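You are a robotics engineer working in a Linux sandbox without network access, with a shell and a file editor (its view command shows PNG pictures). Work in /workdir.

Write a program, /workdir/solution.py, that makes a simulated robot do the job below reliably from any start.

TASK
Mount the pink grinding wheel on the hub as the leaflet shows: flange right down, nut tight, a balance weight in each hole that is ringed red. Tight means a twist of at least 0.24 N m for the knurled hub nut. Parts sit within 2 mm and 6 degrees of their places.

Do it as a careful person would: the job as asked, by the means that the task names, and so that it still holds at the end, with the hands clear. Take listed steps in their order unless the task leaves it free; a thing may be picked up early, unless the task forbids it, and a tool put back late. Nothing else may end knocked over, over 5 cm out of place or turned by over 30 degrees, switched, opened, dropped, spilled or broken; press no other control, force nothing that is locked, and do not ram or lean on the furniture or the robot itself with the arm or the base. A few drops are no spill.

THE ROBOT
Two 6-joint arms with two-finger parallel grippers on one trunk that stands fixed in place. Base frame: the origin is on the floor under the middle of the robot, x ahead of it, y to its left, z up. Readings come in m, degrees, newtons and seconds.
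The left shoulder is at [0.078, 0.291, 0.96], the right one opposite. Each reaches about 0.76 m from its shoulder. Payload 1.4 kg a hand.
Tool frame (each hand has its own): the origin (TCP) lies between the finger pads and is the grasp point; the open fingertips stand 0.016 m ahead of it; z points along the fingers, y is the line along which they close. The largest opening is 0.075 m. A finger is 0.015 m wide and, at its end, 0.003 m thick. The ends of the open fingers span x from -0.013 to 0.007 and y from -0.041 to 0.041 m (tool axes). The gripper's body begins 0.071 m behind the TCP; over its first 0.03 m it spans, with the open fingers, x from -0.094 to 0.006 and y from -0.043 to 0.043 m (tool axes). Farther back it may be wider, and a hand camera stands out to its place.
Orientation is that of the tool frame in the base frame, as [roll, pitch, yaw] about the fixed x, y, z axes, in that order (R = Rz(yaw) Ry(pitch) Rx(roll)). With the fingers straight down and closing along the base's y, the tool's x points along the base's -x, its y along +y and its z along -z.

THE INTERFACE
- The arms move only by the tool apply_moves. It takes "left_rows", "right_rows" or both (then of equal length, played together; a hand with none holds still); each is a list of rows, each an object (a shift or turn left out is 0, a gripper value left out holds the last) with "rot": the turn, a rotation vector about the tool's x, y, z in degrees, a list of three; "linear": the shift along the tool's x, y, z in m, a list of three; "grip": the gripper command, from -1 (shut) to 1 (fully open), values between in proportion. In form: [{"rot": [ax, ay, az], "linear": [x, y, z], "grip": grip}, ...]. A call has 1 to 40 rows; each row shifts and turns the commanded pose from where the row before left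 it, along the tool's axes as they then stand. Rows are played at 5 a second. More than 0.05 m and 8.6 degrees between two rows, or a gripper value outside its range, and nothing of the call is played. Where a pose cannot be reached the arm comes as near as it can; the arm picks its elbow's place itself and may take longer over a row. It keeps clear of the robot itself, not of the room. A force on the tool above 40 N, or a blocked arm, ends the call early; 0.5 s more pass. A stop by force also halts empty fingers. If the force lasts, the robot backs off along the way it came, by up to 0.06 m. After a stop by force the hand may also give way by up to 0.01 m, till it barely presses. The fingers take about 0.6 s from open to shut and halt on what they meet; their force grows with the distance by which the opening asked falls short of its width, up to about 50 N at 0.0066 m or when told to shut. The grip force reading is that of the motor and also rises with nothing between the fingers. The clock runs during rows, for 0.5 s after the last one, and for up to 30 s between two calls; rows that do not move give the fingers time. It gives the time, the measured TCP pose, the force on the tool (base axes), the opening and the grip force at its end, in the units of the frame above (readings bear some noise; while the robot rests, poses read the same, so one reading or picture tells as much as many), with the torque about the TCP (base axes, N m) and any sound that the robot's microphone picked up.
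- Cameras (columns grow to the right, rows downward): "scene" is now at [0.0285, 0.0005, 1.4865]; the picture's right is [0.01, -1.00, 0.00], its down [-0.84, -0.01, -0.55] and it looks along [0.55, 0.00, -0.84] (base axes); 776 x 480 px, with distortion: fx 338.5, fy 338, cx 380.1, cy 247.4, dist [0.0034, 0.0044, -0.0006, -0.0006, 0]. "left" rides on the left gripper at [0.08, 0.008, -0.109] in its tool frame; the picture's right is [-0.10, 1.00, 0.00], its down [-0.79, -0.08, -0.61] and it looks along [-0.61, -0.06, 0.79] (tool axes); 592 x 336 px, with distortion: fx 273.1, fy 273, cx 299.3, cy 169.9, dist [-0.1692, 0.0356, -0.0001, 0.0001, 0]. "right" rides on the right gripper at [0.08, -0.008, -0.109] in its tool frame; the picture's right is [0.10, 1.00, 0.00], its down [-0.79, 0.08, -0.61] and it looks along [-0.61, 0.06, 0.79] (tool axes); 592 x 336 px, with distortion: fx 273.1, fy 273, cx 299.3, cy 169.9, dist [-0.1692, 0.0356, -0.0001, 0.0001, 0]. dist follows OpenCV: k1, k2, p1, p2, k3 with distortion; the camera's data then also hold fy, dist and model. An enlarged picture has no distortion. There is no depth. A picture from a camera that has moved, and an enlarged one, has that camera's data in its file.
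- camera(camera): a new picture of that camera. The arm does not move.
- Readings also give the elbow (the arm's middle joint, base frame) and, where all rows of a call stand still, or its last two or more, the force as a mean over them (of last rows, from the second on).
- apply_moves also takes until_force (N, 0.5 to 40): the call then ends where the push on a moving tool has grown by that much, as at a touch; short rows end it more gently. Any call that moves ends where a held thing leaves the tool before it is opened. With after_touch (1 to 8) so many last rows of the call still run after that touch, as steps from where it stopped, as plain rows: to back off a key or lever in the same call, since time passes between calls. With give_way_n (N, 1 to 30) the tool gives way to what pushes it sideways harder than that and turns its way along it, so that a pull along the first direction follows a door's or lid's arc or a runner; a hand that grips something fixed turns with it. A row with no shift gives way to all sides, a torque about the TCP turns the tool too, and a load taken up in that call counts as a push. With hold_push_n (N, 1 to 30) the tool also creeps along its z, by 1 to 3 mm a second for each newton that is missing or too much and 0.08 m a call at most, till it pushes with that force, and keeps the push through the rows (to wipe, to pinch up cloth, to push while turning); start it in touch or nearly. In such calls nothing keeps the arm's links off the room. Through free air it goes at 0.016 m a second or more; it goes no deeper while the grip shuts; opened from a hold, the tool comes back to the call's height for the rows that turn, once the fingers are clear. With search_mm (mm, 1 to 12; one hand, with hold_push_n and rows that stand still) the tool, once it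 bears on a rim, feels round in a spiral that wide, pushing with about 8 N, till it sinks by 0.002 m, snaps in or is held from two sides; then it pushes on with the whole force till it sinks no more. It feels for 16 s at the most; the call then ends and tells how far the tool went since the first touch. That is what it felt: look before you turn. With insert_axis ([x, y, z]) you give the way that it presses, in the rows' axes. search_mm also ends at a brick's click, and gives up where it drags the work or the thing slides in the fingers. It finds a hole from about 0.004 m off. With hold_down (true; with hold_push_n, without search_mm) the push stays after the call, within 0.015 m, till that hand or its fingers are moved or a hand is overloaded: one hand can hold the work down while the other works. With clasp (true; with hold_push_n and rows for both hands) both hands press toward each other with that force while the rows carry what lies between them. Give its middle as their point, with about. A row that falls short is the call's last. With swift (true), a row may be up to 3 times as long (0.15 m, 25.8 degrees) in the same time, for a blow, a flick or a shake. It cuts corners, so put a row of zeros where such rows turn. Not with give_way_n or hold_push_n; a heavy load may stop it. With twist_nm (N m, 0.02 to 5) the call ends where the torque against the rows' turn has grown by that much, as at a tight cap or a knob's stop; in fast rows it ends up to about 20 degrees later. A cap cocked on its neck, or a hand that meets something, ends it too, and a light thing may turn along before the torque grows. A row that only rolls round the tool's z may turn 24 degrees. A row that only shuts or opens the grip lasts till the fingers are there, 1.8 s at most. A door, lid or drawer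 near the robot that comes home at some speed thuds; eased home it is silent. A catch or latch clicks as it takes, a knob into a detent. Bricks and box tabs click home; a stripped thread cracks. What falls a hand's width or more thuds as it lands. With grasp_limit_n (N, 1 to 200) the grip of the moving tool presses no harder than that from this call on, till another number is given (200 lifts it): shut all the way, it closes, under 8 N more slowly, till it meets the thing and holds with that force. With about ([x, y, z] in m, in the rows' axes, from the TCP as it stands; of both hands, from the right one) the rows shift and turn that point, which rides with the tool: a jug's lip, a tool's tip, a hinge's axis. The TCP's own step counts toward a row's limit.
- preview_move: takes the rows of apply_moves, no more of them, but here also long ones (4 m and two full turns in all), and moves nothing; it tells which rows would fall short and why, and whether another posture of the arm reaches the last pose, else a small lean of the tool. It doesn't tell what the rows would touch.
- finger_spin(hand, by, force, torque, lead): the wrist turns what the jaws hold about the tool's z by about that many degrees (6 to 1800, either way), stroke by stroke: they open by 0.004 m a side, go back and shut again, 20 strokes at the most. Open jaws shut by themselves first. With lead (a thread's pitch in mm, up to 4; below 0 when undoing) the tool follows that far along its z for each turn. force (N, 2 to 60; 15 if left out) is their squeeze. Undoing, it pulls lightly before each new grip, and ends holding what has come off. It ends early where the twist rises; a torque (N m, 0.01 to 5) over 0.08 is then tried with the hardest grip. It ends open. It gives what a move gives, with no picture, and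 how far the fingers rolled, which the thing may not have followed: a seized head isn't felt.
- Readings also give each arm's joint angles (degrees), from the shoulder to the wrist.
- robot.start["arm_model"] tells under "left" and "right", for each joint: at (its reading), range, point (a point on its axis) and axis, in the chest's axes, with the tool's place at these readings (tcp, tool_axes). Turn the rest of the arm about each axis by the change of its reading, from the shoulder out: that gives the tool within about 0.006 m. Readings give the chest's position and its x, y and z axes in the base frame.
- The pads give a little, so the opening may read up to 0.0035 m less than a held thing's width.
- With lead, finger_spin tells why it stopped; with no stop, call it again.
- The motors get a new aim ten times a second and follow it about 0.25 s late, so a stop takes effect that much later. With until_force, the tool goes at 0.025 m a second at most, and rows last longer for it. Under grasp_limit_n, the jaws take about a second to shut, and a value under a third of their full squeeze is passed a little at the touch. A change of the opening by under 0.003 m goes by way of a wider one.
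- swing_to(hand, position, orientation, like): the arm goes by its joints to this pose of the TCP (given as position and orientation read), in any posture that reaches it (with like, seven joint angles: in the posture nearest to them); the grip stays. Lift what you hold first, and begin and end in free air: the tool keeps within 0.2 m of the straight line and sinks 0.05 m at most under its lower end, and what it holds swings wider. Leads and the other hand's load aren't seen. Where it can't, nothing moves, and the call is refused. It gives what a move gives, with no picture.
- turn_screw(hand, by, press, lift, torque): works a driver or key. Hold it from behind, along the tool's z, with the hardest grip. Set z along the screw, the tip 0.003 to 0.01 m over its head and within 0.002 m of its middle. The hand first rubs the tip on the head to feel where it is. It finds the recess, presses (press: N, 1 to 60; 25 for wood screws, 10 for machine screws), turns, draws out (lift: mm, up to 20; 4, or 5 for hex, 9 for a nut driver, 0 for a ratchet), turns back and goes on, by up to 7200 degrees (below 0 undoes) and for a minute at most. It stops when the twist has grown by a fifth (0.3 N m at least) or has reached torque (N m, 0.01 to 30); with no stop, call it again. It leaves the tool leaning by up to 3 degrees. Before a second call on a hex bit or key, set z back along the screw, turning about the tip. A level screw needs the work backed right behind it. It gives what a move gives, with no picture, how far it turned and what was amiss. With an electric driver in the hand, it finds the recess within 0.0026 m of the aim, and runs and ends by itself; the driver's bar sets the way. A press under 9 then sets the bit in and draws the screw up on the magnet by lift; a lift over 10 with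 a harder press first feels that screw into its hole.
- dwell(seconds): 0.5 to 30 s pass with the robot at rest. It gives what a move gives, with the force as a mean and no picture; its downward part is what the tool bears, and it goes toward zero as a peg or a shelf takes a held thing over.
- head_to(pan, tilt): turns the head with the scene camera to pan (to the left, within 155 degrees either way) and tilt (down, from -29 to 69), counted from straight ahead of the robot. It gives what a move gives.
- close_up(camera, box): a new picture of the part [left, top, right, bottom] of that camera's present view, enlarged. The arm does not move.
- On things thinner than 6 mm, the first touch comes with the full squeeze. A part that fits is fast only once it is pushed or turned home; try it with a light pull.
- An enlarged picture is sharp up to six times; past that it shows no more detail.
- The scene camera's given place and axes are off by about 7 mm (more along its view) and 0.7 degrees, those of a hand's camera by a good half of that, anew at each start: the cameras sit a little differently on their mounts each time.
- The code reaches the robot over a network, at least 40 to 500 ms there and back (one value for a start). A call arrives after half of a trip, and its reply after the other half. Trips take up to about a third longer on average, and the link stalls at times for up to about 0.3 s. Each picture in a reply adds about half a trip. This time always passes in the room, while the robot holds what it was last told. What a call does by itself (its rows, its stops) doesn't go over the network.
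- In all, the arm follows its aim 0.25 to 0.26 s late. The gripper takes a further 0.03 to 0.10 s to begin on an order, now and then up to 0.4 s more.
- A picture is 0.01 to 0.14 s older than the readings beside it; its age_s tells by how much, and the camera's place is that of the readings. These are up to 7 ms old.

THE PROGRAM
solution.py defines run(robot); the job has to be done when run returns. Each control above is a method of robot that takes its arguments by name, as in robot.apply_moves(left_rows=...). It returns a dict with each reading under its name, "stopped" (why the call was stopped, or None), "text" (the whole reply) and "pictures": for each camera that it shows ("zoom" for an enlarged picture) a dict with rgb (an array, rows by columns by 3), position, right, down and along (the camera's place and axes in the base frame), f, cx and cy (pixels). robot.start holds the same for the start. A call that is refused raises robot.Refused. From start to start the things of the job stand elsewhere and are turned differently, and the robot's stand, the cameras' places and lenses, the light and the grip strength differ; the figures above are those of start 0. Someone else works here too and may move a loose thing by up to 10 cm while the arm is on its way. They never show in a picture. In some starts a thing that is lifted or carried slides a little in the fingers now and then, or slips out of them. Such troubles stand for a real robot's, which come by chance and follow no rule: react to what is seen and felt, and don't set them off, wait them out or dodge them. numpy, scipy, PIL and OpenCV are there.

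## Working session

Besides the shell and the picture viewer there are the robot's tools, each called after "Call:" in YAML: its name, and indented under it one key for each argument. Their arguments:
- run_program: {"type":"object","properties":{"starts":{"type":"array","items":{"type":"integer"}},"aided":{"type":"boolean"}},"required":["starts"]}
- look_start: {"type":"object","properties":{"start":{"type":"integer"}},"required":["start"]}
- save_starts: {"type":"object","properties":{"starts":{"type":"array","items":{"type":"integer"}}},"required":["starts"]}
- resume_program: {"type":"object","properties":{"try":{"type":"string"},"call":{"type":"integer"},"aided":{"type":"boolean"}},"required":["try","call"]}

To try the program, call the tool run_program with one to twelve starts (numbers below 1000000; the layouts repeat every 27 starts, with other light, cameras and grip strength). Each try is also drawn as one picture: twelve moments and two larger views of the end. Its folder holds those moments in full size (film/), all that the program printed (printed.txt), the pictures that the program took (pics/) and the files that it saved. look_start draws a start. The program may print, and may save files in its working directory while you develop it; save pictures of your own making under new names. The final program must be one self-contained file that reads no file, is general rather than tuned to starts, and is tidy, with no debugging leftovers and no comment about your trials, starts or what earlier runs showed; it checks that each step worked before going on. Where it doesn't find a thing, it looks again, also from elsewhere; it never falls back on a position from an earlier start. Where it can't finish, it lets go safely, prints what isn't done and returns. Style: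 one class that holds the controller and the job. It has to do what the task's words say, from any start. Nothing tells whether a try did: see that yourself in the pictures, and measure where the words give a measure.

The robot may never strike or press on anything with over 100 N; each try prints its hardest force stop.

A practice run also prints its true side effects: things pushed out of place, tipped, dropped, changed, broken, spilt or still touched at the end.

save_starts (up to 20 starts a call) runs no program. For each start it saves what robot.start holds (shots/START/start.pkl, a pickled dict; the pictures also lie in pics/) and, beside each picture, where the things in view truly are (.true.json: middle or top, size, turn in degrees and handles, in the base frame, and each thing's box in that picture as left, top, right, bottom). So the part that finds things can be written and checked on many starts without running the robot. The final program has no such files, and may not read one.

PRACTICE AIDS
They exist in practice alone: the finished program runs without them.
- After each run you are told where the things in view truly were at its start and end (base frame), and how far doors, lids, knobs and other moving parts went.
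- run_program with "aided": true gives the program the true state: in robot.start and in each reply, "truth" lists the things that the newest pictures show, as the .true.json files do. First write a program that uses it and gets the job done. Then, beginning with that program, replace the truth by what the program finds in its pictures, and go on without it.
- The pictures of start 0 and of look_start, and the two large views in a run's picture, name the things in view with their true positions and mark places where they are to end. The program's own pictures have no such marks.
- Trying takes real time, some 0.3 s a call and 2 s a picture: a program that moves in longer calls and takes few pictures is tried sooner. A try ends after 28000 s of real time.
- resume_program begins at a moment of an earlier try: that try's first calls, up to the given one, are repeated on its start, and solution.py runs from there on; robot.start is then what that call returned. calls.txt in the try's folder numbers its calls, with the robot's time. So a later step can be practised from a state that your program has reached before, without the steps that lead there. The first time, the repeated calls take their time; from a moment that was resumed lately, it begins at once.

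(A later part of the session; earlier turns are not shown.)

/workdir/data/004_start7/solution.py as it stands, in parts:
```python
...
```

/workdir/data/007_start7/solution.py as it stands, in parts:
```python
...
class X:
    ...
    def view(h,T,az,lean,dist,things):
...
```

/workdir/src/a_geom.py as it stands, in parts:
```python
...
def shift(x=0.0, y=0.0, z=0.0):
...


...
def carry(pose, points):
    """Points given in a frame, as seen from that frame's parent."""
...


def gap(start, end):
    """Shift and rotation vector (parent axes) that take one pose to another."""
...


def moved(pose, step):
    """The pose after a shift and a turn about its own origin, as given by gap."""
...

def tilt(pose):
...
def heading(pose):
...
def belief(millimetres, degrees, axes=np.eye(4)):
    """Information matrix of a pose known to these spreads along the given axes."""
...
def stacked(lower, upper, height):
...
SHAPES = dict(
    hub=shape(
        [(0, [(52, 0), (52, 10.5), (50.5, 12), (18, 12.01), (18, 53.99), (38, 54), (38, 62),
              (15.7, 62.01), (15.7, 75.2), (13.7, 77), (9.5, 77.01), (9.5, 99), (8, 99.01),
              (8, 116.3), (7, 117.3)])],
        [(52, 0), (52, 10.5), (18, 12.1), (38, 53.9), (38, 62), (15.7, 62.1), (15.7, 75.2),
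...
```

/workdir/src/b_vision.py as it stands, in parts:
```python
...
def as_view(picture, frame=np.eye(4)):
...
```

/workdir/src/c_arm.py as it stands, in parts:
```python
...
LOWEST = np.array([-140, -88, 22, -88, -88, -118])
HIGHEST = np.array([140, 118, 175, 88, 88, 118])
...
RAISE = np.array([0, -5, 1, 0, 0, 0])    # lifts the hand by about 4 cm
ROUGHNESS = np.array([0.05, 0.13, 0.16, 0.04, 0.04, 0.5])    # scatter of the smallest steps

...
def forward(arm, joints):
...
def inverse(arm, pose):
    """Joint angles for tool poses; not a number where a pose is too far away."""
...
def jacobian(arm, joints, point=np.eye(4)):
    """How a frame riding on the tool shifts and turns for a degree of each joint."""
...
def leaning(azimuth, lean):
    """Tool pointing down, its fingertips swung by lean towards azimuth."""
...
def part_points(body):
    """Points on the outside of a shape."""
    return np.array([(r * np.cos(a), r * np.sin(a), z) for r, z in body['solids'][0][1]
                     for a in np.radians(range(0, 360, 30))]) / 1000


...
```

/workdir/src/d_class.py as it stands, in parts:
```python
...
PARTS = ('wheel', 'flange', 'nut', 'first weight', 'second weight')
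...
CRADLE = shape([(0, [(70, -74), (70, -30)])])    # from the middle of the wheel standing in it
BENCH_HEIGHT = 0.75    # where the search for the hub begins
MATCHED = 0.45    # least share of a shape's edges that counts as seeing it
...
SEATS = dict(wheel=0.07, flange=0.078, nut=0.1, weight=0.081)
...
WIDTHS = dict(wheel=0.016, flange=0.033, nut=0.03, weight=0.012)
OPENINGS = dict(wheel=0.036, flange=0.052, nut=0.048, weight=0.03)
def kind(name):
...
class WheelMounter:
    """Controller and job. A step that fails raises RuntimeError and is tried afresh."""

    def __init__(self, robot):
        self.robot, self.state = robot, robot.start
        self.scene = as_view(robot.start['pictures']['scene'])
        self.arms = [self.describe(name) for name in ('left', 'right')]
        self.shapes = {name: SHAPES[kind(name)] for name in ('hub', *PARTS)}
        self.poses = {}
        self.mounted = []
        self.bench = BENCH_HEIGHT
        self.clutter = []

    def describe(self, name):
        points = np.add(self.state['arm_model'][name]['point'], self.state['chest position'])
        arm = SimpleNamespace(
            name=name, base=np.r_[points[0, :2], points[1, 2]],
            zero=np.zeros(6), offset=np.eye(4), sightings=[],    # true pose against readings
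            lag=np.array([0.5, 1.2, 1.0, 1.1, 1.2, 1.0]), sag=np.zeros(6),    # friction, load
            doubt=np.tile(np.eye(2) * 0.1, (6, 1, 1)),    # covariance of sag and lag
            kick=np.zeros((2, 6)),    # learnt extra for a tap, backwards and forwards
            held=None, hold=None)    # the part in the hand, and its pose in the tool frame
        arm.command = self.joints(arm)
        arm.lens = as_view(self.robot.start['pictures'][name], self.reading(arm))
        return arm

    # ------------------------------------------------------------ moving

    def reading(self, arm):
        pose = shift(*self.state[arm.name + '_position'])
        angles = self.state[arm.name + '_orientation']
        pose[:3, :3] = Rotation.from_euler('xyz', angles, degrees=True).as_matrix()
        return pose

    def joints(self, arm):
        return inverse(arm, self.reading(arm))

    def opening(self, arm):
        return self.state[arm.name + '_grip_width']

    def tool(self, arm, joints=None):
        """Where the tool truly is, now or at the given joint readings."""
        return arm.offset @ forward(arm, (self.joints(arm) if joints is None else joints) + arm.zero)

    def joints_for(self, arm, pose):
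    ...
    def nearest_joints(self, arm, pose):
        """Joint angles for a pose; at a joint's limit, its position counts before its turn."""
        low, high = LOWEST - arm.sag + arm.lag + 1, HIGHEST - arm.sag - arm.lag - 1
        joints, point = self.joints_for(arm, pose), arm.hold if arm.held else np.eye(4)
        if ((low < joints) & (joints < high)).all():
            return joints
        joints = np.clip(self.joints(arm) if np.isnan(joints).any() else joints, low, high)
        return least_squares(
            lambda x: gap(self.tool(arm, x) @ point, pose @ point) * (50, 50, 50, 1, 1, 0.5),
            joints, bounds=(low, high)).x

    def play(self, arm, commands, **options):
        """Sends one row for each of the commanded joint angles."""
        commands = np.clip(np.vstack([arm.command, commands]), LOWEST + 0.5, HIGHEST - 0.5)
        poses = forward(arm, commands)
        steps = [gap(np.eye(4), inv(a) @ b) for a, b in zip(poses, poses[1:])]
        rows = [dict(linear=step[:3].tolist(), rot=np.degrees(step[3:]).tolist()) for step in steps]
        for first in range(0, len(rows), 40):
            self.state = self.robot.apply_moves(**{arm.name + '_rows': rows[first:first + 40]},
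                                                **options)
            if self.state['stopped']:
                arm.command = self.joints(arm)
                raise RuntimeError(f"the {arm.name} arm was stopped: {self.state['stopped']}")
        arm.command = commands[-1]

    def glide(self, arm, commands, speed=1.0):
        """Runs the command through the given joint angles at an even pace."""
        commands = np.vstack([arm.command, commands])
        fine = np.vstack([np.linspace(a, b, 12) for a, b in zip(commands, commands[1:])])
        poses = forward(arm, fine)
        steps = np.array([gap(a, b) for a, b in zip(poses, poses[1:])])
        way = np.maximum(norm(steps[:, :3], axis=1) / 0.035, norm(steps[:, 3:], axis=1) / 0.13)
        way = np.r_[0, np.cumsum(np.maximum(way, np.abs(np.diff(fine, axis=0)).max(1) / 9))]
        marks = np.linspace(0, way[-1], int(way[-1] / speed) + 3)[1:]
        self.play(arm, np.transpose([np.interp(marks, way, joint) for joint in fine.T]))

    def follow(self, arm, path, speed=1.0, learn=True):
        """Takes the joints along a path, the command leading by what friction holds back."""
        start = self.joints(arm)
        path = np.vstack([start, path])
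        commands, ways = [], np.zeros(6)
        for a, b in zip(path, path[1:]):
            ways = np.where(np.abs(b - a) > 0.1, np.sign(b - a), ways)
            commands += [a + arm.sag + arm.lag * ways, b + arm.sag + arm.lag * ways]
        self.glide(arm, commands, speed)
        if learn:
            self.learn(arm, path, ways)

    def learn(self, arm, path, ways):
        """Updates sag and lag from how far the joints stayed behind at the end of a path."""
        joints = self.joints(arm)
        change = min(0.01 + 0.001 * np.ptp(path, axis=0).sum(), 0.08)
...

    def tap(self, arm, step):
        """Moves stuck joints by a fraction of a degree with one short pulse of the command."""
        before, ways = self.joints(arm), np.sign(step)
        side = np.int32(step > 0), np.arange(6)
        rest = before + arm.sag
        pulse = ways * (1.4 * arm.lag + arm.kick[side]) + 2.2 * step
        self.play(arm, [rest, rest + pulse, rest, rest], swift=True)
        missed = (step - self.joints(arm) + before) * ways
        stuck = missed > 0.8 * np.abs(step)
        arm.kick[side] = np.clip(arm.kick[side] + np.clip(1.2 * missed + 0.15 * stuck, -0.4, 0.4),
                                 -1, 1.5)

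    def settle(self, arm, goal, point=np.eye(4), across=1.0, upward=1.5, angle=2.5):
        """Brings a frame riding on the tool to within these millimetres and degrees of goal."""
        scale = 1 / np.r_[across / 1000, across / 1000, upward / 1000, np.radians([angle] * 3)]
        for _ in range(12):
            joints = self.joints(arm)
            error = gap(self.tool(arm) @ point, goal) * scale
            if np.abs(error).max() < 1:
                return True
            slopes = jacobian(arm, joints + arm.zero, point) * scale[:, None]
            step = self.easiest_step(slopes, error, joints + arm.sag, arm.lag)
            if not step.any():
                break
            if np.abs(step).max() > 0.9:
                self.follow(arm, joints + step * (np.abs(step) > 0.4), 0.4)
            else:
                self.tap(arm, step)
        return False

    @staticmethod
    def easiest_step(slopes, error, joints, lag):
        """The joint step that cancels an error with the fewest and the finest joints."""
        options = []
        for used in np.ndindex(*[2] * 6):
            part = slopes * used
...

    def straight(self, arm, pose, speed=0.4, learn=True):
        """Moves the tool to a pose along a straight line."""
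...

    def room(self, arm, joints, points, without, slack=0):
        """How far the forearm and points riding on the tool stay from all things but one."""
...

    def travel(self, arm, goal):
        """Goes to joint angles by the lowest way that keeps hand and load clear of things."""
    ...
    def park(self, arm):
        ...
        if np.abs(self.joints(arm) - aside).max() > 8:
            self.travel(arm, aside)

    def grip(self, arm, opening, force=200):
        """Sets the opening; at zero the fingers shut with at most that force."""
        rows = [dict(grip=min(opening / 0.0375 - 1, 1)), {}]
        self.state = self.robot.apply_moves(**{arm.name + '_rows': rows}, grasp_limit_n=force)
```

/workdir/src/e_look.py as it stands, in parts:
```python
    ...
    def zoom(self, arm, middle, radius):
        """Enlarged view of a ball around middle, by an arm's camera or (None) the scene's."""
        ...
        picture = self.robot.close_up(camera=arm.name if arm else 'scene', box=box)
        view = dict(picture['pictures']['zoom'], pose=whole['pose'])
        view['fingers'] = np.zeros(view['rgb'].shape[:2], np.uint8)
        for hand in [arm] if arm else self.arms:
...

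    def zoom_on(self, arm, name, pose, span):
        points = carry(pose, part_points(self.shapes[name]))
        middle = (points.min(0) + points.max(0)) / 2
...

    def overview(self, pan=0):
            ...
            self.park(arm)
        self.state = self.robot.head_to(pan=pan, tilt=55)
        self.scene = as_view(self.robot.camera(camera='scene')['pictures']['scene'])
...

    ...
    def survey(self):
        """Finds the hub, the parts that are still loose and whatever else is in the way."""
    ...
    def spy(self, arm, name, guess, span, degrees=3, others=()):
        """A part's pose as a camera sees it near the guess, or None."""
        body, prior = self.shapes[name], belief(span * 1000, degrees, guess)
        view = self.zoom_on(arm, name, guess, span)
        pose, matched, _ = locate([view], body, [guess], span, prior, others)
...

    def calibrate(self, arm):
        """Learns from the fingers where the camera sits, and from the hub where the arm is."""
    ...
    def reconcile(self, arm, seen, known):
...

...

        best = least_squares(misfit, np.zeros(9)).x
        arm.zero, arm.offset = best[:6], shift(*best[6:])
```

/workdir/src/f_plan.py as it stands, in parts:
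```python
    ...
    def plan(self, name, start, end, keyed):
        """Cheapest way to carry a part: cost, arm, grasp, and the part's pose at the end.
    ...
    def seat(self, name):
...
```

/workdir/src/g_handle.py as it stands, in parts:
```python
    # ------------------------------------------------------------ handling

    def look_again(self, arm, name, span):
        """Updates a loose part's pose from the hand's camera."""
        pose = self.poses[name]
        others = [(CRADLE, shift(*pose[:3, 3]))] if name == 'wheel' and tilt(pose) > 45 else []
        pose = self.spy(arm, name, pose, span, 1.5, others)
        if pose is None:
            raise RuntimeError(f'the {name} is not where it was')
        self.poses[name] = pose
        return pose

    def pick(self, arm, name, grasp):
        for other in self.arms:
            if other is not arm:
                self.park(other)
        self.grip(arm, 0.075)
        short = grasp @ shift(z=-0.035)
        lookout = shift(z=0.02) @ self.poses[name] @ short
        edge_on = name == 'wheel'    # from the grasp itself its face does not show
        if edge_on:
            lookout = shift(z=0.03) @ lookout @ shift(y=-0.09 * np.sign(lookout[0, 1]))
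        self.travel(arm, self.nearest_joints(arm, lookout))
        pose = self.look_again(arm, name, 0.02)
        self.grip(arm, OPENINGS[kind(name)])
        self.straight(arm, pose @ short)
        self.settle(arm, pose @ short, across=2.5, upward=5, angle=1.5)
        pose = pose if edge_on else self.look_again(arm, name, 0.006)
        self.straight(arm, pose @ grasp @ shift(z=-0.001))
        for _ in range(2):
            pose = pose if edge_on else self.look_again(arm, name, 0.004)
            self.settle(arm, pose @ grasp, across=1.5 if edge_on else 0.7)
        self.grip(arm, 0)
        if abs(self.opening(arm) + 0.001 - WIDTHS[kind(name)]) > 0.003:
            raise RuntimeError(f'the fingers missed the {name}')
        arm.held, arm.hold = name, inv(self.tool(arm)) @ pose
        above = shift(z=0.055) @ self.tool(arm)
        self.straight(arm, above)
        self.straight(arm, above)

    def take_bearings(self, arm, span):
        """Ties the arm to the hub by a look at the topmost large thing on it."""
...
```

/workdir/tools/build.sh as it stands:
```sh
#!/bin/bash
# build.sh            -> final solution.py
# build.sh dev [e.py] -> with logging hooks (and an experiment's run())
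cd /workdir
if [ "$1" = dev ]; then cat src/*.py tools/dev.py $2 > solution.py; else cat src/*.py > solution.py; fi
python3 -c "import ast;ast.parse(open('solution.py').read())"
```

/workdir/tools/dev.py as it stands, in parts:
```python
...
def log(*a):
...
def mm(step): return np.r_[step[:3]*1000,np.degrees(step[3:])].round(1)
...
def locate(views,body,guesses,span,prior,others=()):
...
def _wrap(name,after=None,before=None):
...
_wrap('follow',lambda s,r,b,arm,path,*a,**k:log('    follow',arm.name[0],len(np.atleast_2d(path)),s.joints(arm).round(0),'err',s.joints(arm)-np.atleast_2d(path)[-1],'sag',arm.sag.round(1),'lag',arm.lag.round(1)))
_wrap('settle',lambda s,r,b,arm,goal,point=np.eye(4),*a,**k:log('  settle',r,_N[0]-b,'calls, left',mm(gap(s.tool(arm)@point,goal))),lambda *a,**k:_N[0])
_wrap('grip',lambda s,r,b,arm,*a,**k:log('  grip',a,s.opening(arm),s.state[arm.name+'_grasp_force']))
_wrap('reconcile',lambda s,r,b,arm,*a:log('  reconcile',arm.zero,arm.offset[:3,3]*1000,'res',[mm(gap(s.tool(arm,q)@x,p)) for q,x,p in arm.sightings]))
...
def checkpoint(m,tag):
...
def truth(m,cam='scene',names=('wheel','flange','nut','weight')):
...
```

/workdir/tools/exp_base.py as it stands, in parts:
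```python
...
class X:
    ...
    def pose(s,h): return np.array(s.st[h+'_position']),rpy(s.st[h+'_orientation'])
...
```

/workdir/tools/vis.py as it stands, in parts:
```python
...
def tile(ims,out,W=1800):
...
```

```bash
cd /workdir
cat > /tmp/e.py <<'E'

def run(robot):
    m=WheelMounter(robot);m.survey()
    a=m.arms[1];m.calibrate(a)
    hub=m.poses['hub'];k=0;out=[]
    for az,lean in ((0,45),(45,45),(90,30)):
        P=shift(*hub[:3,3]+(0,0,.115))@leaning(az,lean)@shift(0.01,0,-.035)
        m.travel(a,m.nearest_joints(a,P));robot.dwell(seconds=1)
        m.take_bearings(a,.015)
        seen=m.spy(a,'hub',hub,.004)
        v=m.zoom(a,carry(seen,(0,0,.096)),.028);out.append((v,seen));cv2.imwrite(f'z{k}.png',v['rgb'][::-1,::-1,::-1]);k+=1
    f=m.poses['flange']
    for az,lean in ((20,10),(70,10)):
        P=shift(*f[:3,3]+(0,0,.03))@leaning(az,lean)@shift(0.01,0,-.04)
        m.travel(a,m.nearest_joints(a,P));m.state=robot.dwell(seconds=1)
        seen=m.spy(a,'flange',f,.02);seen=m.spy(a,'flange',seen,.004)
        v=m.zoom(a,carry(seen,(0,0,.02)),.02);out.append((v,seen));cv2.imwrite(f'z{k}.png',v['rgb'][::-1,::-1,::-1]);k+=1
    m.park(a)
    v=m.zoom(None,carry(f,(0,0,.02)),.02);cv2.imwrite(f'z{k}.png',cv2.resize(v['rgb'][156:324,240:536,::-1],None,fx=2,fy=2,interpolation=cv2.INTER_CUBIC));out.append((v,f))
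    pickle.dump(out,open('geo.pkl','wb'))
E
tools/build.sh dev /tmp/e.py
```

```text
(no output)
```

Call:
run_program:
  starts: [4]
  aided: true

```text
start 4: the program ran to its end; ended at 59 s after 48 calls; force stops 0; side effects: none; picture: runs/020_start4/film.png
truly, at the start (base frame, m): pink grinding wheel middle [0.414, 0.164, 0.814], turned -63.0 degrees; wheel flange middle [0.55, -0.066, 0.751], turned -21.0 degrees; balance weight middle [0.386, -0.036, 0.751], turned 40.0 degrees; balance weight middle [0.376, -0.179, 0.751], turned -165.0 degrees; knurled hub nut middle [0.362, 0.021, 0.748], turned -31.0 degrees; wheel cradle middle [0.414, 0.164, 0.762], turned -63.0 degrees; small beech block middle [0.442, -0.16, 0.751], turned -90.0 degrees
truly, at the end (base frame, m): pink grinding wheel middle [0.414, 0.164, 0.814], turned -63.0 degrees; wheel flange middle [0.55, -0.066, 0.751], turned -21.0 degrees; balance weight middle [0.386, -0.036, 0.751], turned 40.0 degrees; balance weight middle [0.376, -0.179, 0.751], turned -165.0 degrees; knurled hub nut middle [0.362, 0.021, 0.748], turned -31.0 degrees
```

```bash
cd /workdir && cp runs/020_start4/geo.pkl data/ ; python3 tools/m.py /tmp/a.png 2 1.2 runs/020_start4/z?.png
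```

```text
(no output)
```

View /tmp/a.png

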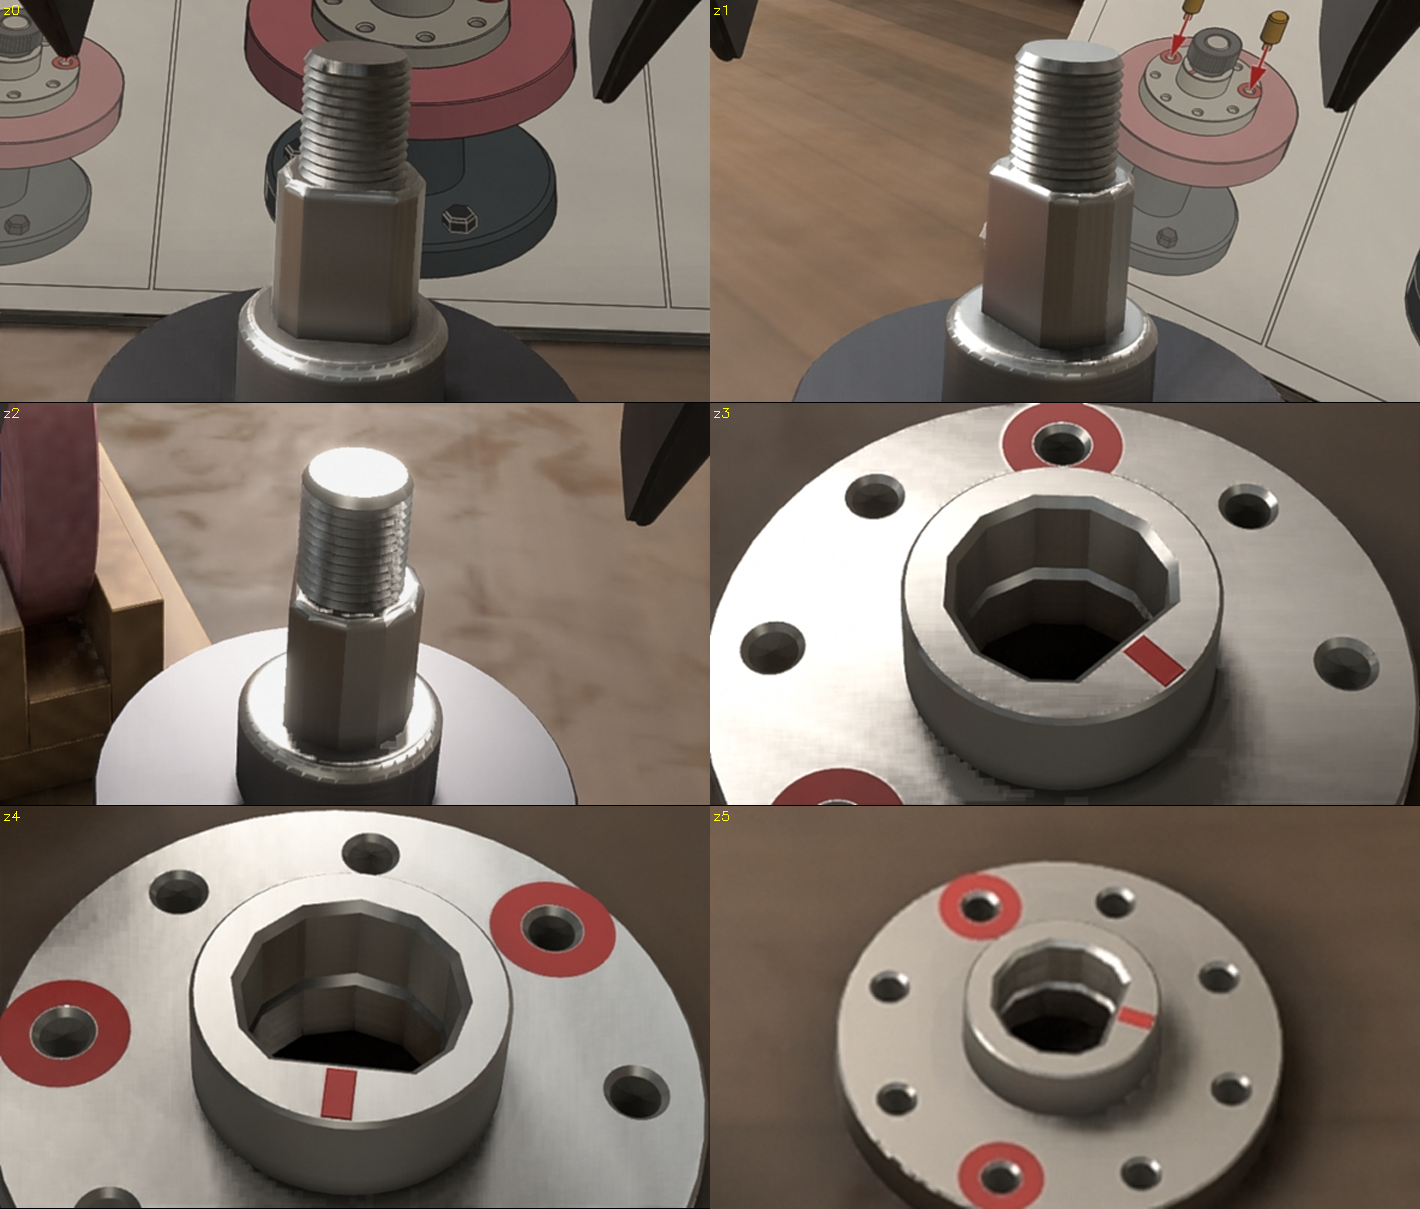

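```bash
cd /workdir && python3 - <<'E'
import re
def sub(f,a,b,n=1):
    s=open(f).read();assert s.count(a)>=1,(f,a);open(f,'w').write(s.replace(a,b) if n==0 else s.replace(a,b,n))
def between(f,a,b,new):
    s=open(f).read();i=s.index(a);j=s.index(b,i) if b else len(s);open(f,'w').write(s[:i]+new+s[j:])
open('tools/ed.py','w').write('''def sub(f,a,b,n=1):
    f='/workdir/src/'+f if '/' not in f else f
    s=open(f).read();assert s.count(a)>=1,(f,a);open(f,'w').write(s.replace(a,b) if n==0 else s.replace(a,b,n))
def between(f,a,b,new):
    f='/workdir/src/'+f if '/' not in f else f
    s=open(f).read();i=s.index(a);j=s.index(b,i) if b else len(s);open(f,'w').write(s[:i]+new+s[j:])
''')
D='src/d_class.py'
sub('src/c_arm.py',"ROUGHNESS =","BACKLASH = np.array([0.17, 0, 0, 0, 0.1, 0.07])    # the motors' play to either side\nROUGHNESS =")
between(D,"    def __init__(self, robot):","    def opening(self, arm):",'''    def __init__(self, robot):
        self.robot = robot
        self.arms = [self.describe(name) for name in ('left', 'right')]
        self.note(robot.start)
        for arm in self.arms:
            arm.command = inverse(arm, arm.reading)
            arm.lens = as_view(robot.start['pictures'][arm.name], arm.reading)
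            arm.mount = arm.lens['pose']
        self.scene = as_view(robot.start['pictures']['scene'])
        self.shapes = {name: SHAPES[kind(name)] for name in ('hub', *PARTS)}
        self.poses = {}
        self.mounted = []
        self.ringed = []
        self.bench = BENCH_HEIGHT
        self.cradle = None
        self.clutter = []

    def describe(self, name):
        start = self.robot.start
        points = np.add(start['arm_model'][name]['point'], start['chest position'])
        return SimpleNamespace(
            name=name, base=np.r_[points[0, :2], points[1, 2]],
            zero=np.zeros(6), stand=np.eye(4), sightings=[],    # true pose against readings
            offset=np.eye(4),    # stand, as corrected by the latest look
            lag=np.array([0.5, 1.2, 1.0, 1.2, 1.3, 1.1]), sag=np.zeros(6),    # friction, load
            doubt=np.tile(np.eye(2) * 0.1, (6, 1, 1)),    # covariance of sag and lag
            kick=np.zeros((2, 6)),    # learnt extra for a tap, backwards and forwards
            held=None, hold=np.eye(4))    # the part in the hand, and its pose in the tool frame

    # ------------------------------------------------------------ moving

    def note(self, reply):
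        self.state = reply
        for arm in self.arms:
            arm.reading = shift(*reply[arm.name + '_position'])
            angles = reply[arm.name + '_orientation']
            arm.reading[:3, :3] = Rotation.from_euler('xyz', angles, degrees=True).as_matrix()

    @staticmethod
    def joints(arm):
        motors = inverse(arm, arm.reading)
        return motors - BACKLASH * np.tanh((arm.command - motors) / 0.15)

''')
sub(D,"        joints, point = self.joints_for(arm, pose), arm.hold if arm.held else np.eye(4)\n","        joints, goal = self.joints_for(arm, pose), pose @ arm.hold\n")
sub(D,"gap(self.tool(arm, x) @ point, pose @ point)","gap(self.tool(arm, x) @ arm.hold, goal)")
between(D,"    def play(self, arm","    def tap(self",'''    def play(self, arm, commands, **options):
        """Sends one row for each of the commanded joint angles; gives why it stopped, if it did."""
        commands = np.vstack([arm.command, np.clip(commands, LOWEST + 0.5, HIGHEST - 0.5)])
        poses = forward(arm, commands)
        steps = [gap(np.eye(4), inv(a) @ b) for a, b in zip(poses, poses[1:])]
        rows = [dict(linear=step[:3].tolist(), rot=np.degrees(step[3:]).tolist()) for step in steps]
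        for first in range(0, len(rows), 40):
            options[arm.name + '_rows'] = rows[first:first + 40]
            self.note(self.robot.apply_moves(**options))
            if self.state['stopped']:
                break
        stopped = self.state['stopped']
        arm.command = inverse(arm, arm.reading) if stopped else commands[-1]
        if arm.held and (self.opening(arm) < 0.004 or 'left the tool' in (stopped or '')):
            raise RuntimeError(f'the {self.unload(arm)} slipped out of the fingers')
        return stopped

    @staticmethod
    def pace(arm, commands, speed):
        """Rows that run the command through the given joint angles at an even pace."""
        commands = np.vstack([arm.command, commands])
        fine = np.vstack([np.linspace(a, b, 12) for a, b in zip(commands, commands[1:])])
        poses = forward(arm, fine)
        steps = np.array([gap(a, b) for a, b in zip(poses, poses[1:])])
        way = np.maximum(norm(steps[:, :3], axis=1) / 0.035, norm(steps[:, 3:], axis=1) / 0.13)
        way = np.r_[0, np.cumsum(np.maximum(way, np.abs(np.diff(fine, axis=0)).max(1) / 9))]
        marks = np.linspace(0, way[-1], int(way[-1] / speed) + 3)[1:]
        return list(np.transpose([np.interp(marks, way, joint) for joint in fine.T]))

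    @staticmethod
    def lead(arm, path):
        """Commands that keep ahead of a path by what friction holds back, and the last ways."""
        commands, ways = [], np.zeros(6)
        for a, b in zip(path, path[1:]):
            ways = np.where(np.abs(b - a) > 0.1, np.sign(b - a), ways)
            commands += [a + arm.sag + arm.lag * ways, b + arm.sag + arm.lag * ways]
        return commands, ways

    def follow(self, arm, path, speed=1.0):
        """Takes the joints along a path through free air and leaves them at ease."""
        path = np.vstack([self.joints(arm), path])
        for share in (1, 0.4):
            commands, ways = self.lead(arm, path)
            rows = self.pace(arm, commands, speed * share)
            stopped = self.play(arm, rows + [rows[-1], rows[-1], path[-1] + arm.sag])
            if not stopped:
                return self.learn(arm, path, ways, rows[-1])
            distances = norm(path - self.joints(arm), axis=1)
            leg = (distances[:-1] + distances[1:] - norm(np.diff(path, axis=0), axis=1)).argmin()
            path = np.vstack([self.joints(arm), path[leg + 1:]])
        raise RuntimeError(f'the {arm.name} arm was {stopped}')

    def learn(self, arm, path, ways, command):
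        """Updates sag and lag from how far the joints stayed behind at the end of a path."""
        joints = self.joints(arm)
        change = min(0.01 + 0.001 * np.ptp(path, axis=0).sum(), 0.08)
        arm.doubt += np.diag([40 if arm.held == 'wheel' else 0.5, 1]) * change
        for j in np.flatnonzero(ways):
            row = np.array([1, ways[j]])
            surprise = command[j] - joints[j] - row @ (arm.sag[j], arm.lag[j])
            if ((joints[j] - path[:, j]) * ways[j]).max() < 0.3:    # it never broke loose
                surprise = ways[j] * max(surprise * ways[j] - 0.3, 0)
            gain = arm.doubt[j] @ row / (row @ arm.doubt[j] @ row + 0.03)
            arm.sag[j] += gain[0] * surprise
            arm.lag[j] = np.clip(arm.lag[j] + gain[1] * surprise, 0.2, 3)
            arm.doubt[j] -= np.outer(gain, row @ arm.doubt[j])

''')
between(D,"    def settle(self","    @staticmethod\n    def easiest_step",'''    def settle(self, arm, goal, across, upward=1.5, angle=2.0, look=None):
        """Brings the held part, or else the tool, within these millimetres and degrees of goal."""
        scale = 1 / np.r_[across / 1000, across / 1000, upward / 1000, np.radians([angle] * 3)]
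        for count in range(20):
            if look:
                look()
            joints = self.joints(arm)
            error = gap(self.tool(arm) @ arm.hold, goal) * scale
            if np.abs(error).max() < max(1, count / 10):
                return
            slopes = jacobian(arm, joints + arm.zero, arm.hold) * scale[:, None]
            step = self.easiest_step(slopes, error, joints + arm.sag, arm.lag)
            if not step.any():
                return
            if np.abs(step).max() > 1.2:
                self.follow(arm, joints + step * (np.abs(step) > 0.4), 0.4)
            else:
                self.tap(arm, step)

''')
between(D,"    def straight(self","    def room(self",'''    def line(self, arm, pose):
        """Joint angles along the straight line from the tool to a pose."""
        start = self.tool(arm)
        step = gap(start, pose)
        shares = np.linspace(0, 1, int(norm(step[:3]) / 0.04) + 2)[1:]
        return [self.nearest_joints(arm, moved(start, step * share)) for share in shares]

    def straight(self, arm, pose):
        self.follow(arm, self.line(arm, pose), 0.4)

    def dip_step(self, arm, depth):
        """The shoulder's turn that lowers the held part by depth, and the shift that it gives."""
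        slope = jacobian(arm, self.joints(arm) + arm.zero, arm.hold)[:3, 1]
        return -depth / slope[2], -depth * slope / slope[2]

    def dip(self, arm, depth):
        """Lowers or lifts by the shoulder alone, so that friction keeps the other joints put."""
        command = arm.command.copy()
        command[1] = (self.joints(arm) + arm.sag + np.sign(depth) * arm.lag)[1]
        command[1] += self.dip_step(arm, depth)[0]
        self.play(arm, self.pace(arm, command, 0.1) + [command])

    def ease(self, arm):
        """Takes all push off the arm where it stands."""
        self.play(arm, self.pace(arm, self.joints(arm) + arm.sag, 0.3))

''')
sub(D,"        self.state = self.robot.apply_moves(**{arm.name + '_rows': rows}, grasp_limit_n=force)","        self.note(self.robot.apply_moves(**{arm.name + '_rows': rows}, grasp_limit_n=force))")
sub(D,"            self.travel(arm, aside)\n","            self.travel(arm, aside)\n        arm.offset = arm.stand\n")
L='src/e_look.py'
sub(L,"""        view = dict(picture['pictures']['zoom'], pose=whole['pose'])
""","""        view = as_view(picture['pictures']['zoom'])
        if arm:
            arm.reading = view['pose'] @ inv(arm.mount)
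        view['pose'] = self.tool(arm) @ arm.lens['pose'] if arm else whole['pose']
""")
sub(L,"self.state = self.robot.head_to(pan=pan, tilt=55)","self.note(self.robot.head_to(pan=pan, tilt=55))")
sub(L,"        arm.zero, arm.offset = best[:6], shift(*best[6:])","        arm.zero = best[:6]\n        arm.offset = arm.stand = shift(*best[6:])")
open('src/g_handle.py','w').write('''    # ------------------------------------------------------------ handling

    def home_in(self, arm, name, span):
        """Ties the arm to a loose part by a look with its camera."""
        pose = self.poses[name]
        others = [(CRADLE, shift(*pose[:3, 3]))] if name == 'wheel' and tilt(pose) > 45 else []
        seen = self.spy(arm, name, pose, span, 1.5, others)
        if seen is None:
            raise RuntimeError(f'the {name} is not where it was')
        arm.offset = shift(*pose[:3, 3] - seen[:3, 3]) @ arm.offset

    def pick(self, arm, name, grasp):
        for other in self.arms:
            if other is not arm:
                self.park(other)
        self.grip(arm, 0.075)
        goal = self.poses[name] @ grasp
        short = goal @ shift(z=-0.035)
        lookout = shift(z=0.02) @ short
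        edge_on = name == 'wheel'    # from the grasp itself its face does not show
        if edge_on:
            lookout = shift(z=0.03) @ lookout @ shift(y=-0.09 * np.sign(lookout[0, 1]))
        look = None if edge_on else lambda: self.home_in(arm, name, 0.006)
        self.travel(arm, self.nearest_joints(arm, lookout))
        self.home_in(arm, name, 0.02)
        self.grip(arm, OPENINGS[kind(name)])
        self.straight(arm, short)
        self.settle(arm, short, 2.5, 5, look=look)
        self.straight(arm, goal @ shift(z=-0.001))
        self.settle(arm, goal, 1.5 if edge_on else 0.8, look=look)
        self.grip(arm, 0)
        if abs(self.opening(arm) + 0.001 - WIDTHS[kind(name)]) > 0.003:
            raise RuntimeError(f'the fingers missed the {name}')
        arm.held, arm.hold = name, inv(self.tool(arm)) @ self.poses[name]
        above = shift(z=0.055) @ self.tool(arm)
        for _ in range(1 + edge_on):
            self.straight(arm, above)

    def take_bearings(self, arm, span):
        """Ties the arm to the hub by a look at it and at what is on it."""
        body, pose = self.shapes['hub'], self.poses['hub']
        for name in self.mounted[:3]:
            body = stacked(body, self.shapes[name], SEATS[name] * 1000)
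        others = [(self.shapes[name], self.poses[name]) for name in self.mounted[3:]]
        if 'flange' in self.mounted:
            others.append((body, pose))
            body, pose = self.shapes['flange'], self.poses['flange']
        if arm.held:
            others.append((self.shapes[arm.held], self.tool(arm) @ arm.hold))
        seen, matched, _ = locate([self.zoom_on(arm, body, pose, span)], body, [pose], span,
                                  belief(span * 1000, 1), others)
        if matched < MATCHED:
            raise RuntimeError(f'the {arm.name} camera does not find the hub')
        arm.offset = pose @ inv(seen) @ arm.offset

    def check_hold(self, arm, span):
        """Finds how the part now lies in the fingers."""
        body, tool = self.shapes[arm.held], self.tool(arm)
        guess = tool @ arm.hold
        views = [self.zoom_on(None if arm.held == 'wheel' else arm, body, guess, span)]
        prior = belief((span * 1000, 1.5, span * 1000), (3, 8, 3), tool)
        others = [(self.shapes[name], self.poses[name]) for name in ('hub', *self.mounted)]
        pose, matched, _ = locate(views, body, [guess], span, prior, others)
        if matched < MATCHED:
            raise RuntimeError(f'the {arm.held} does not show in the fingers')
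        arm.hold = inv(tool) @ pose

    def sight(self, arm, span=0.005):
        """The held part's pose by a fresh look at it and at the hub."""
        self.take_bearings(arm, span)
        self.check_hold(arm, span)
        return self.tool(arm) @ arm.hold

    def enter(self, arm, seat, height, across):
        """Lines the held part up over a rim that it meets at that height, and lets it past."""
        for _ in range(6):
            above = shift(*(0, 0, height) - self.dip_step(arm, 0.004)[1]) @ seat
            self.settle(arm, above, across, look=lambda: self.sight(arm))
            self.dip(arm, 0.012)
            if self.sight(arm)[2, 3] < seat[2, 3] + height - 0.003:
                return
            self.dip(arm, -0.004)
            self.ease(arm)
        raise RuntimeError(f'the {arm.held} does not go on')

    @staticmethod
    def unload(arm):
        """Forgets the hand's load; gives its name."""
        name, arm.held, arm.hold = arm.held, None, np.eye(4)
        arm.sag, arm.doubt = np.zeros(6), np.tile(np.eye(2) * 0.1, (6, 1, 1))
        return name

    def release(self, arm):
        self.poses[arm.held] = self.tool(arm) @ arm.hold
        name = self.unload(arm)
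        self.ease(arm)
        self.grip(arm, OPENINGS[kind(name)])
        self.straight(arm, self.tool(arm) @ shift(z=-0.035))

''')
sub(L,"    def zoom_on(self, arm, name, pose, span):\n        points = carry(pose, part_points(self.shapes[name]))","    def zoom_on(self, arm, body, pose, span):\n        points = carry(pose, part_points(body))")
sub(L,"self.zoom_on(arm, name, guess, span)","self.zoom_on(arm, body, guess, span)")
sub('src/c_arm.py',"for r, z in body['solids'][0][1]\n                     for a in","for _, profile in body['solids']\n                     for r, z in profile for a in")
sub('tools/dev.py',"_wrap('settle',lambda s,r,b,arm,goal,point=np.eye(4),*a,**k:log('  settle',r,_N[0]-b,'calls, left',mm(gap(s.tool(arm)@point,goal)))","_wrap('settle',lambda s,r,b,arm,goal,*a,**k:log('  settle',_N[0]-b,'calls, left',mm(gap(s.tool(arm)@arm.hold,goal)))")
sub('tools/dev.py',"_wrap('grip',","_wrap('sight',lambda s,r,b,arm,*a:log('  SIGHT from seat',mm(gap(s.seat(arm.held),r))[:3],'axis',np.degrees(r[:2,2]*np.sign(r[2,2])).round(1),'yaw %.1f'%heading(inv(s.seat(arm.held))@r)))\n_wrap('dip',lambda s,r,b,arm,d:log('    dip',d,'got',s.joints(arm)-b,'lead',arm.command-s.joints(arm)-arm.sag),lambda s,arm,d:s.joints(arm))\n_wrap('grip',")
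E
cat > /tmp/e.py <<'E'

def run(robot):
    m=WheelMounter(robot);m.survey()
    for a in m.arms:
        m.calibrate(a);m.park(a)
    checkpoint(m,'cal')
    c,a,G,E=m.plan('wheel',m.poses['wheel'],m.seat('wheel'),False);log(c,a.name)
    m.pick(a,'wheel',G)
    m.travel(a,m.nearest_joints(a,shift(z=.12)@E@G))
    m.straight(a,shift(z=.07)@E@G);m.sight(a,.015)
    m.settle(a,shift(z=.07)@E,2,4,look=lambda:m.sight(a))
    m.straight(a,shift(z=.022)@E@inv(a.hold))
    checkpoint(m,'over')
    try:m.enter(a,E,.013,.5)
    except RuntimeError as e: log(e)
    truth(m,a.name,['wheel'])
    m.dip(a,.01);m.sight(a)
    m.release(a);truth(m,a.name,['wheel'])
    m.park(a);m.spy(None,'wheel',m.seat('wheel'),.01);checkpoint(m,'wheel')
E
tools/build.sh dev /tmp/e.py
cat > tools/lg.sh <<'E'
#!/bin/bash
# lg.sh RUN START FROM_PATTERN [exclude regex] : log from first match on
sed -n "/$3/,\$p" /workdir/runs/$1_start$2/log.txt | grep -Ev "${4:-^$}" | sed 's/  */ /g; s/\[ /[/g; s/ \]/]/g' | cut -c1-${W:-150}
E
chmod +x tools/lg.sh
```

```text
(no output)
```

Call:
run_program:
  starts: [0,9]
  aided: true

```text
start 0: the program ran to its end; ended at 103 s after 81 calls; force stops 0; side effects: none; picture: runs/021_start0/film.png
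truly, at the start (base frame, m): pink grinding wheel middle [0.454, 0.209, 0.814], turned -65.0 degrees; wheel flange middle [0.591, -0.06, 0.751], turned 71.0 degrees; balance weight middle [0.373, -0.084, 0.751], turned -16.0 degrees; balance weight middle [0.503, -0.178, 0.751], turned -109.0 degrees; knurled hub nut middle [0.41, 0.051, 0.748], turned -154.0 degrees; small beech block middle [0.442, -0.16, 0.751], turned -90.0 degrees; wheel cradle middle [0.454, 0.209, 0.762], turned -65.0 degrees
truly, at the end (base frame, m): pink grinding wheel middle [0.502, 0.05, 0.81], turned 67.0 degrees; wheel flange middle [0.591, -0.06, 0.751], turned 71.0 degrees; balance weight middle [0.373, -0.084, 0.751], turned -16.0 degrees; balance weight middle [0.503, -0.178, 0.751], turned -109.0 degrees; knurled hub nut middle [0.41, 0.051, 0.748], turned -154.0 degrees

start 9: the program ran to its end; ended at 516 s after 457 calls; force stops 0; side effects: none; picture: runs/021_start9/film.png
truly, at the start (base frame, m): pink grinding wheel middle [0.529, 0.245, 0.814], turned -116.0 degrees; wheel flange middle [0.596, -0.147, 0.751], turned 77.0 degrees; balance weight middle [0.36, -0.128, 0.751], turned 48.0 degrees; balance weight middle [0.382, -0.191, 0.751], turned -119.0 degrees; knurled hub nut middle [0.454, -0.071, 0.748], turned -172.0 degrees; small beech block middle [0.442, -0.16, 0.751], turned -90.0 degrees; wheel cradle middle [0.529, 0.245, 0.762], turned -116.0 degrees
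truly, at the end (base frame, m): pink grinding wheel middle [0.502, 0.052, 0.819], turned 133.0 degrees; wheel flange middle [0.596, -0.147, 0.751], turned 77.0 degrees; balance weight middle [0.36, -0.128, 0.751], turned 48.0 degrees; balance weight middle [0.382, -0.191, 0.751], turned -119.0 degrees; knurled hub nut middle [0.454, -0.071, 0.748], turned -172.0 degrees
```

```bash
cd /workdir && tools/lg.sh 021 0 'CHECKPOINT over' ' fit ' | head -50;  tools/lg.sh 021 9 'CHECKPOINT over' ' fit ' | head -50
```

```text
[51 t77.2] CHECKPOINT over
[53 t77.2] SIGHT from seat [2.8 -3.6 25.2] axis [0.6 -0.4] yaw -78.1
[54 t79.3] follow l 1 [-56. 65. 107. -81. -82. 89.] err [-0.04 0.21 0.22 -1.81 -0.22 1.69] sag [-0.2 -1.2 -0.7 -1.2 0.1 -0.9] lag [0.4 1.3 1. 1.8 1.5 
[56 t79.3] SIGHT from seat [0.7 1. 23.1] axis [0.9 -0.6] yaw -63.7
[57 t81.3] follow l 1 [-56. 65. 107. -79. -82. 87.] err [0.01 0.4 0.1 -0.46 0.06 0.37] sag [-0.2 -1.2 -0.7 -0.7 0.1 -1.2] lag [0.4 1.3 1. 1.8 1.5 1.]
[59 t81.3] SIGHT from seat [0.7 1. 18.5] axis [1.2 -0.3] yaw -18.6
[60 t82.9] tap [-0.12 0. 0. 0.56 0.35 -1.15] got [-0.21 0.28 0.17 1.67 0.68 -2.47]
[62 t82.9] SIGHT from seat [1.5 -1.1 15.5] axis [1.4 0.2] yaw 27.8
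[63 t84.6] tap [-0.1 0. 0. -0.69 -0.28 0.] got [-0.23 0.55 0.08 -1.51 -0.2 0.2]
[65 t84.6] SIGHT from seat [1.2 -0.5 17.3] axis [0.9 0.8] yaw 107.0
[66 t86.2] tap [-0.08 0. 0. 0.23 0. 0.] got [0.13 0.42 0.19 0.21 0.17 -0.16]
[68 t86.2] SIGHT from seat [1.2 -0.6 16.4] axis [1.3 0.3] yaw 43.9
[68 t86.2] settle 17 calls, left [-0.5 -0.4 0.6 0.2 -1.1 -0.5]
[69 t88.7] dip 0.012 got [-0.1 1.29 0.21 0.76 0.42 -1.73] lead [-0.05 1.6 -0.24 -1.19 -0.39 1.58]
[71 t88.7] SIGHT from seat [0.3 0.2 8.6] axis [1.7 -0.1] yaw 10.3
[72 t88.7] TRUTH pink grinding wheel [0.502, 0.05, 0.819] yaw 67.0 tilt 1
[73 t90.4] dip 0.01 got [-0.06 0.82 0.08 -0.64 0.31 0.05] lead [-0.02 1.82 -0.08 -0.78 -0.59 1.06]
[75 t90.4] SIGHT from seat [0.3 0.1 6.6] axis [1.9 -0.2] yaw 2.1
[77 t92.8] grip (0.036,) 0.036 0.1
[78 t94.9] follow l 1 [-61. 65. 109. -74. -86. 82.] err [0.15 0.46 0.42 -2.6 -0.35 2.78] sag [-0.1 -0.2 -0.2 1.1 0.1 -1.2] lag [0.5 1.5 0.8 3. 1.3 2.3
[79 t94.9] TRUTH pink grinding wheel [0.502, 0.05, 0.81] yaw 67.0 tilt 0
[80 t102.5] follow l 2 [50. -6. 86. 82. -0. -2.] err [-0.07 -0.83 0.78 1.94 -0.13 -2.03] sag [-0. 0.1 -0.5 0.5 0.2 -0.6] lag [0.5 1.1 1.2 2. 1.4 1.3]
[81 t102.5] CHECKPOINT wheel
[57 t101.6] CHECKPOINT over
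[59 t101.6] SIGHT from seat [0.8 1. 21.6] axis [-0.4 0.8] yaw -142.1
[60 t104.8] follow l 1 [-57. 68. 99. -77. -73. 87.] err [-0.32 0.11 -0.06 -0.3 -0.06 0.11] sag [-0.1 -0.9 -1. -1.6 0.2 1.8] lag [0.6 1.4 0.6 1.2 1.2 0
[62 t104.8] SIGHT from seat [1. 0.9 17.3] axis [0.2 0.6] yaw -141.9
[63 t107.7] tap [-0.17 0. 0. 0.18 0.2 0.] got [-0.26 0.08 0.05 0.76 0.44 0.05]
[65 t107.7] SIGHT from seat [2. -0.3 16.] axis [0.8 -0.3] yaw -142.4
[66 t110.5] tap [-0.2 0. 0. -0.75 -0.22 0.] got [-0.21 0.14 -0.13 -0.4 -0.22 0.06]
[68 t110.5] SIGHT from seat [1.9 -0.3 16.5] axis [0.6 -0.1] yaw -142.4
[69 t113.4] tap [-0.19 0. 0. -0.42 -0.2 0.] got [-0.34 0.09 -0.09 -0.21 -0.06 0.08]
[71 t113.4] SIGHT from seat [2.3 -0.2 16.3] axis [0.6 -0.1] yaw -142.4
[72 t116.2] tap [-0.24 0. 0. -0.54 -0.29 0.] got [-0.2 0.12 -0.04 -0.27 -0.07 0.12]
[74 t116.2] SIGHT from seat [2.1 -0.1 16.7] axis [0.6 -0.1] yaw -142.3
[75 t119.2] tap [-0.22 0. 0. -0.3 -0.21 0.] got [-0.34 0.1 -0.06 -0.2 -0.22 -0.03]
[77 t119.2] SIGHT from seat [2. 0.5 16.8] axis [0.6 -0.] yaw -142.3
[78 t122.0] tap [-0.25 0. 0. -0.3 -0.1 0.] got [-0.21 -0.02 0.08 -0.2 0.02 -0.24]
[80 t122.0] SIGHT from seat [2.2 0.6 17.] axis [0.4 0.2] yaw -142.2
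[81 t124.9] tap [-0.28 0. 0. -0.13 -0.14 0.] got [-0.37 0.05 -0.04 -0.26 -0.24 -0.11]
[83 t124.9] SIGHT from seat [2.1 1.4 17.2] axis [0.3 0.4] yaw -142.0
[84 t127.7] tap [-0.32 0. 0. 0. 0. 0.] got [-0.31 0.06 -0.07 -0.03 -0.04 -0.02]
[86 t127.7] SIGHT from seat [2.3 1.4 17.2] axis [0.3 0.4] yaw -141.9
[87 t130.6] tap [-0.33 0. 0. 0.12 0. 0.] got [-0.31 0.06 0.02 0.61 -0.03 0.07]
[89 t130.6] SIGHT from seat [2.3 1.3 16.2] axis [0.8 -0.4] yaw -142.0
[90 t133.5] tap [-0.32 0. 0. -0.58 0. 0.] got [-0.18 -0.03 0.07 -0.22 0.02 -0.1]
[92 t133.5] SIGHT from seat [2.4 1.3 16.6] axis [0.7 -0.2] yaw -141.9
[93 t136.3] tap [-0.32 0. 0. -0.32 0. 0.] got [-0.36 0.02 0.02 -0.08 -0.03 -0.05]
[95 t136.3] SIGHT from seat [2.6 1.4 16.4] axis [0.7 -0.2] yaw -142.0
[96 t139.2] tap [-0.37 0. 0. -0.5 -0.14 0.] got [-0.22 0.08 0.01 -0.79 -0.12 -0.02]
[98 t139.2] SIGHT from seat [2.6 1.5 17.5] axis [0.4 0.4] yaw -141.9
[99 t142.0] tap [-0.38 0. 0. 0.2 -0.1 0.] got [-0.34 0.04 0.02 -0.12 -0.02 0.02]
[101 t142.0] SIGHT from seat [2.8 1.5 17.6] axis [0.4 0.3] yaw -141.8
[102 t144.9] tap [-0.4 0. 0. 0.25 -0.15 0.] got [-0.2 0.02 -0.02 0.36 -0.21 -0.17]
[104 t144.9] SIGHT from seat [2.4 2. 17.4] axis [0.5 0.] yaw -141.7
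[105 t147.7] tap [-0.39 0. 0. 0. 0. 0.] got [-0.32 0.07 -0. -0.08 0.02 -0.08]
[107 t147.7] SIGHT from seat [2.6 1.9 17.3] axis [0.5 -0.] yaw -141.7
[108 t150.6] tap [-0.39 0. 0. 0. 0. 0.] got [-0.46 0.07 -0.08 0.02 -0.02 -0.12]
[110 t150.6] SIGHT from seat [1.9 0.6 17.5] axis [0.5 -0.] yaw -141.9
[111 t153.4] tap [-0.23 0. 0. 0.19 0. 0.] got [-0.25 0.02 0.05 0.02 -0.09 -0.11]
[113 t153.4] SIGHT from seat [1.8 0.4 17.7] axis [0.5 -0.] yaw -141.8
[114 t156.3] tap [-0.2 0. 0. 0.27 0. 0.] got [-0.26 0.03 0. 0.74 -0.13 -0.19]
[116 t156.3] SIGHT from seat [1.8 0.3 16.9] axis [0.9 -0.6] yaw -141.8
[117 t159.1] tap [-0.22 0. 0. -0.41 -0.1 0.] got [-0.24 0.09 -0.02 -0.68 -0.11 -0.13]
[117 t159.1] settle 60 calls, left [0.2 0. 0.1 -0.5 -0.6 -0.6]
[118 t161.7] dip 0.012 got [-0.13 0.67 0.08 0.29 0.04 0.] lead [0.37 2.28 -0.06 0.38 0.08 0.13]
[120 t161.7] SIGHT from seat [1.2 1.7 12.5] axis [1.1 -0.8] yaw -141.6
[121 t166.2] dip -0.004 got [-0.3 -0.19 0.04 -0.16 -0.07 -0.06] lead [0.33 -1.71 0.06 0.46 0.05 0.09]
[124 t167.6] SIGHT from seat [1.4 1.4 12.6] axis [1. -0.8] yaw -141.7
[125 t170.7] follow l 1 [-57. 69. 98. -77. -73. 88.] err [-0.16 0.09 -0.03 0.77 0.05 -0.19] sag [-0.1 -0.9 -1. -2.2 0.2 2.] lag [0.6 1.4 0.6 1.3 1.2 1
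[127 t170.7] SIGHT from seat [1.6 1.4 14.9] axis [0.4 -0.2] yaw -141.8
[128 t173.7] follow l 1 [-57. 69. 98. -78. -73. 88.] err [-0.31 0.02 0.02 -0.25 -0.03 -0.09] sag [-0.1 -0.9 -1. -2. 0.2 2.] lag [0.6 1.4 0.6 1.3 1.2 1
[130 t173.7] SIGHT from seat [1.5 1.4 17.2] axis [-0.4 1.1] yaw -141.8
```

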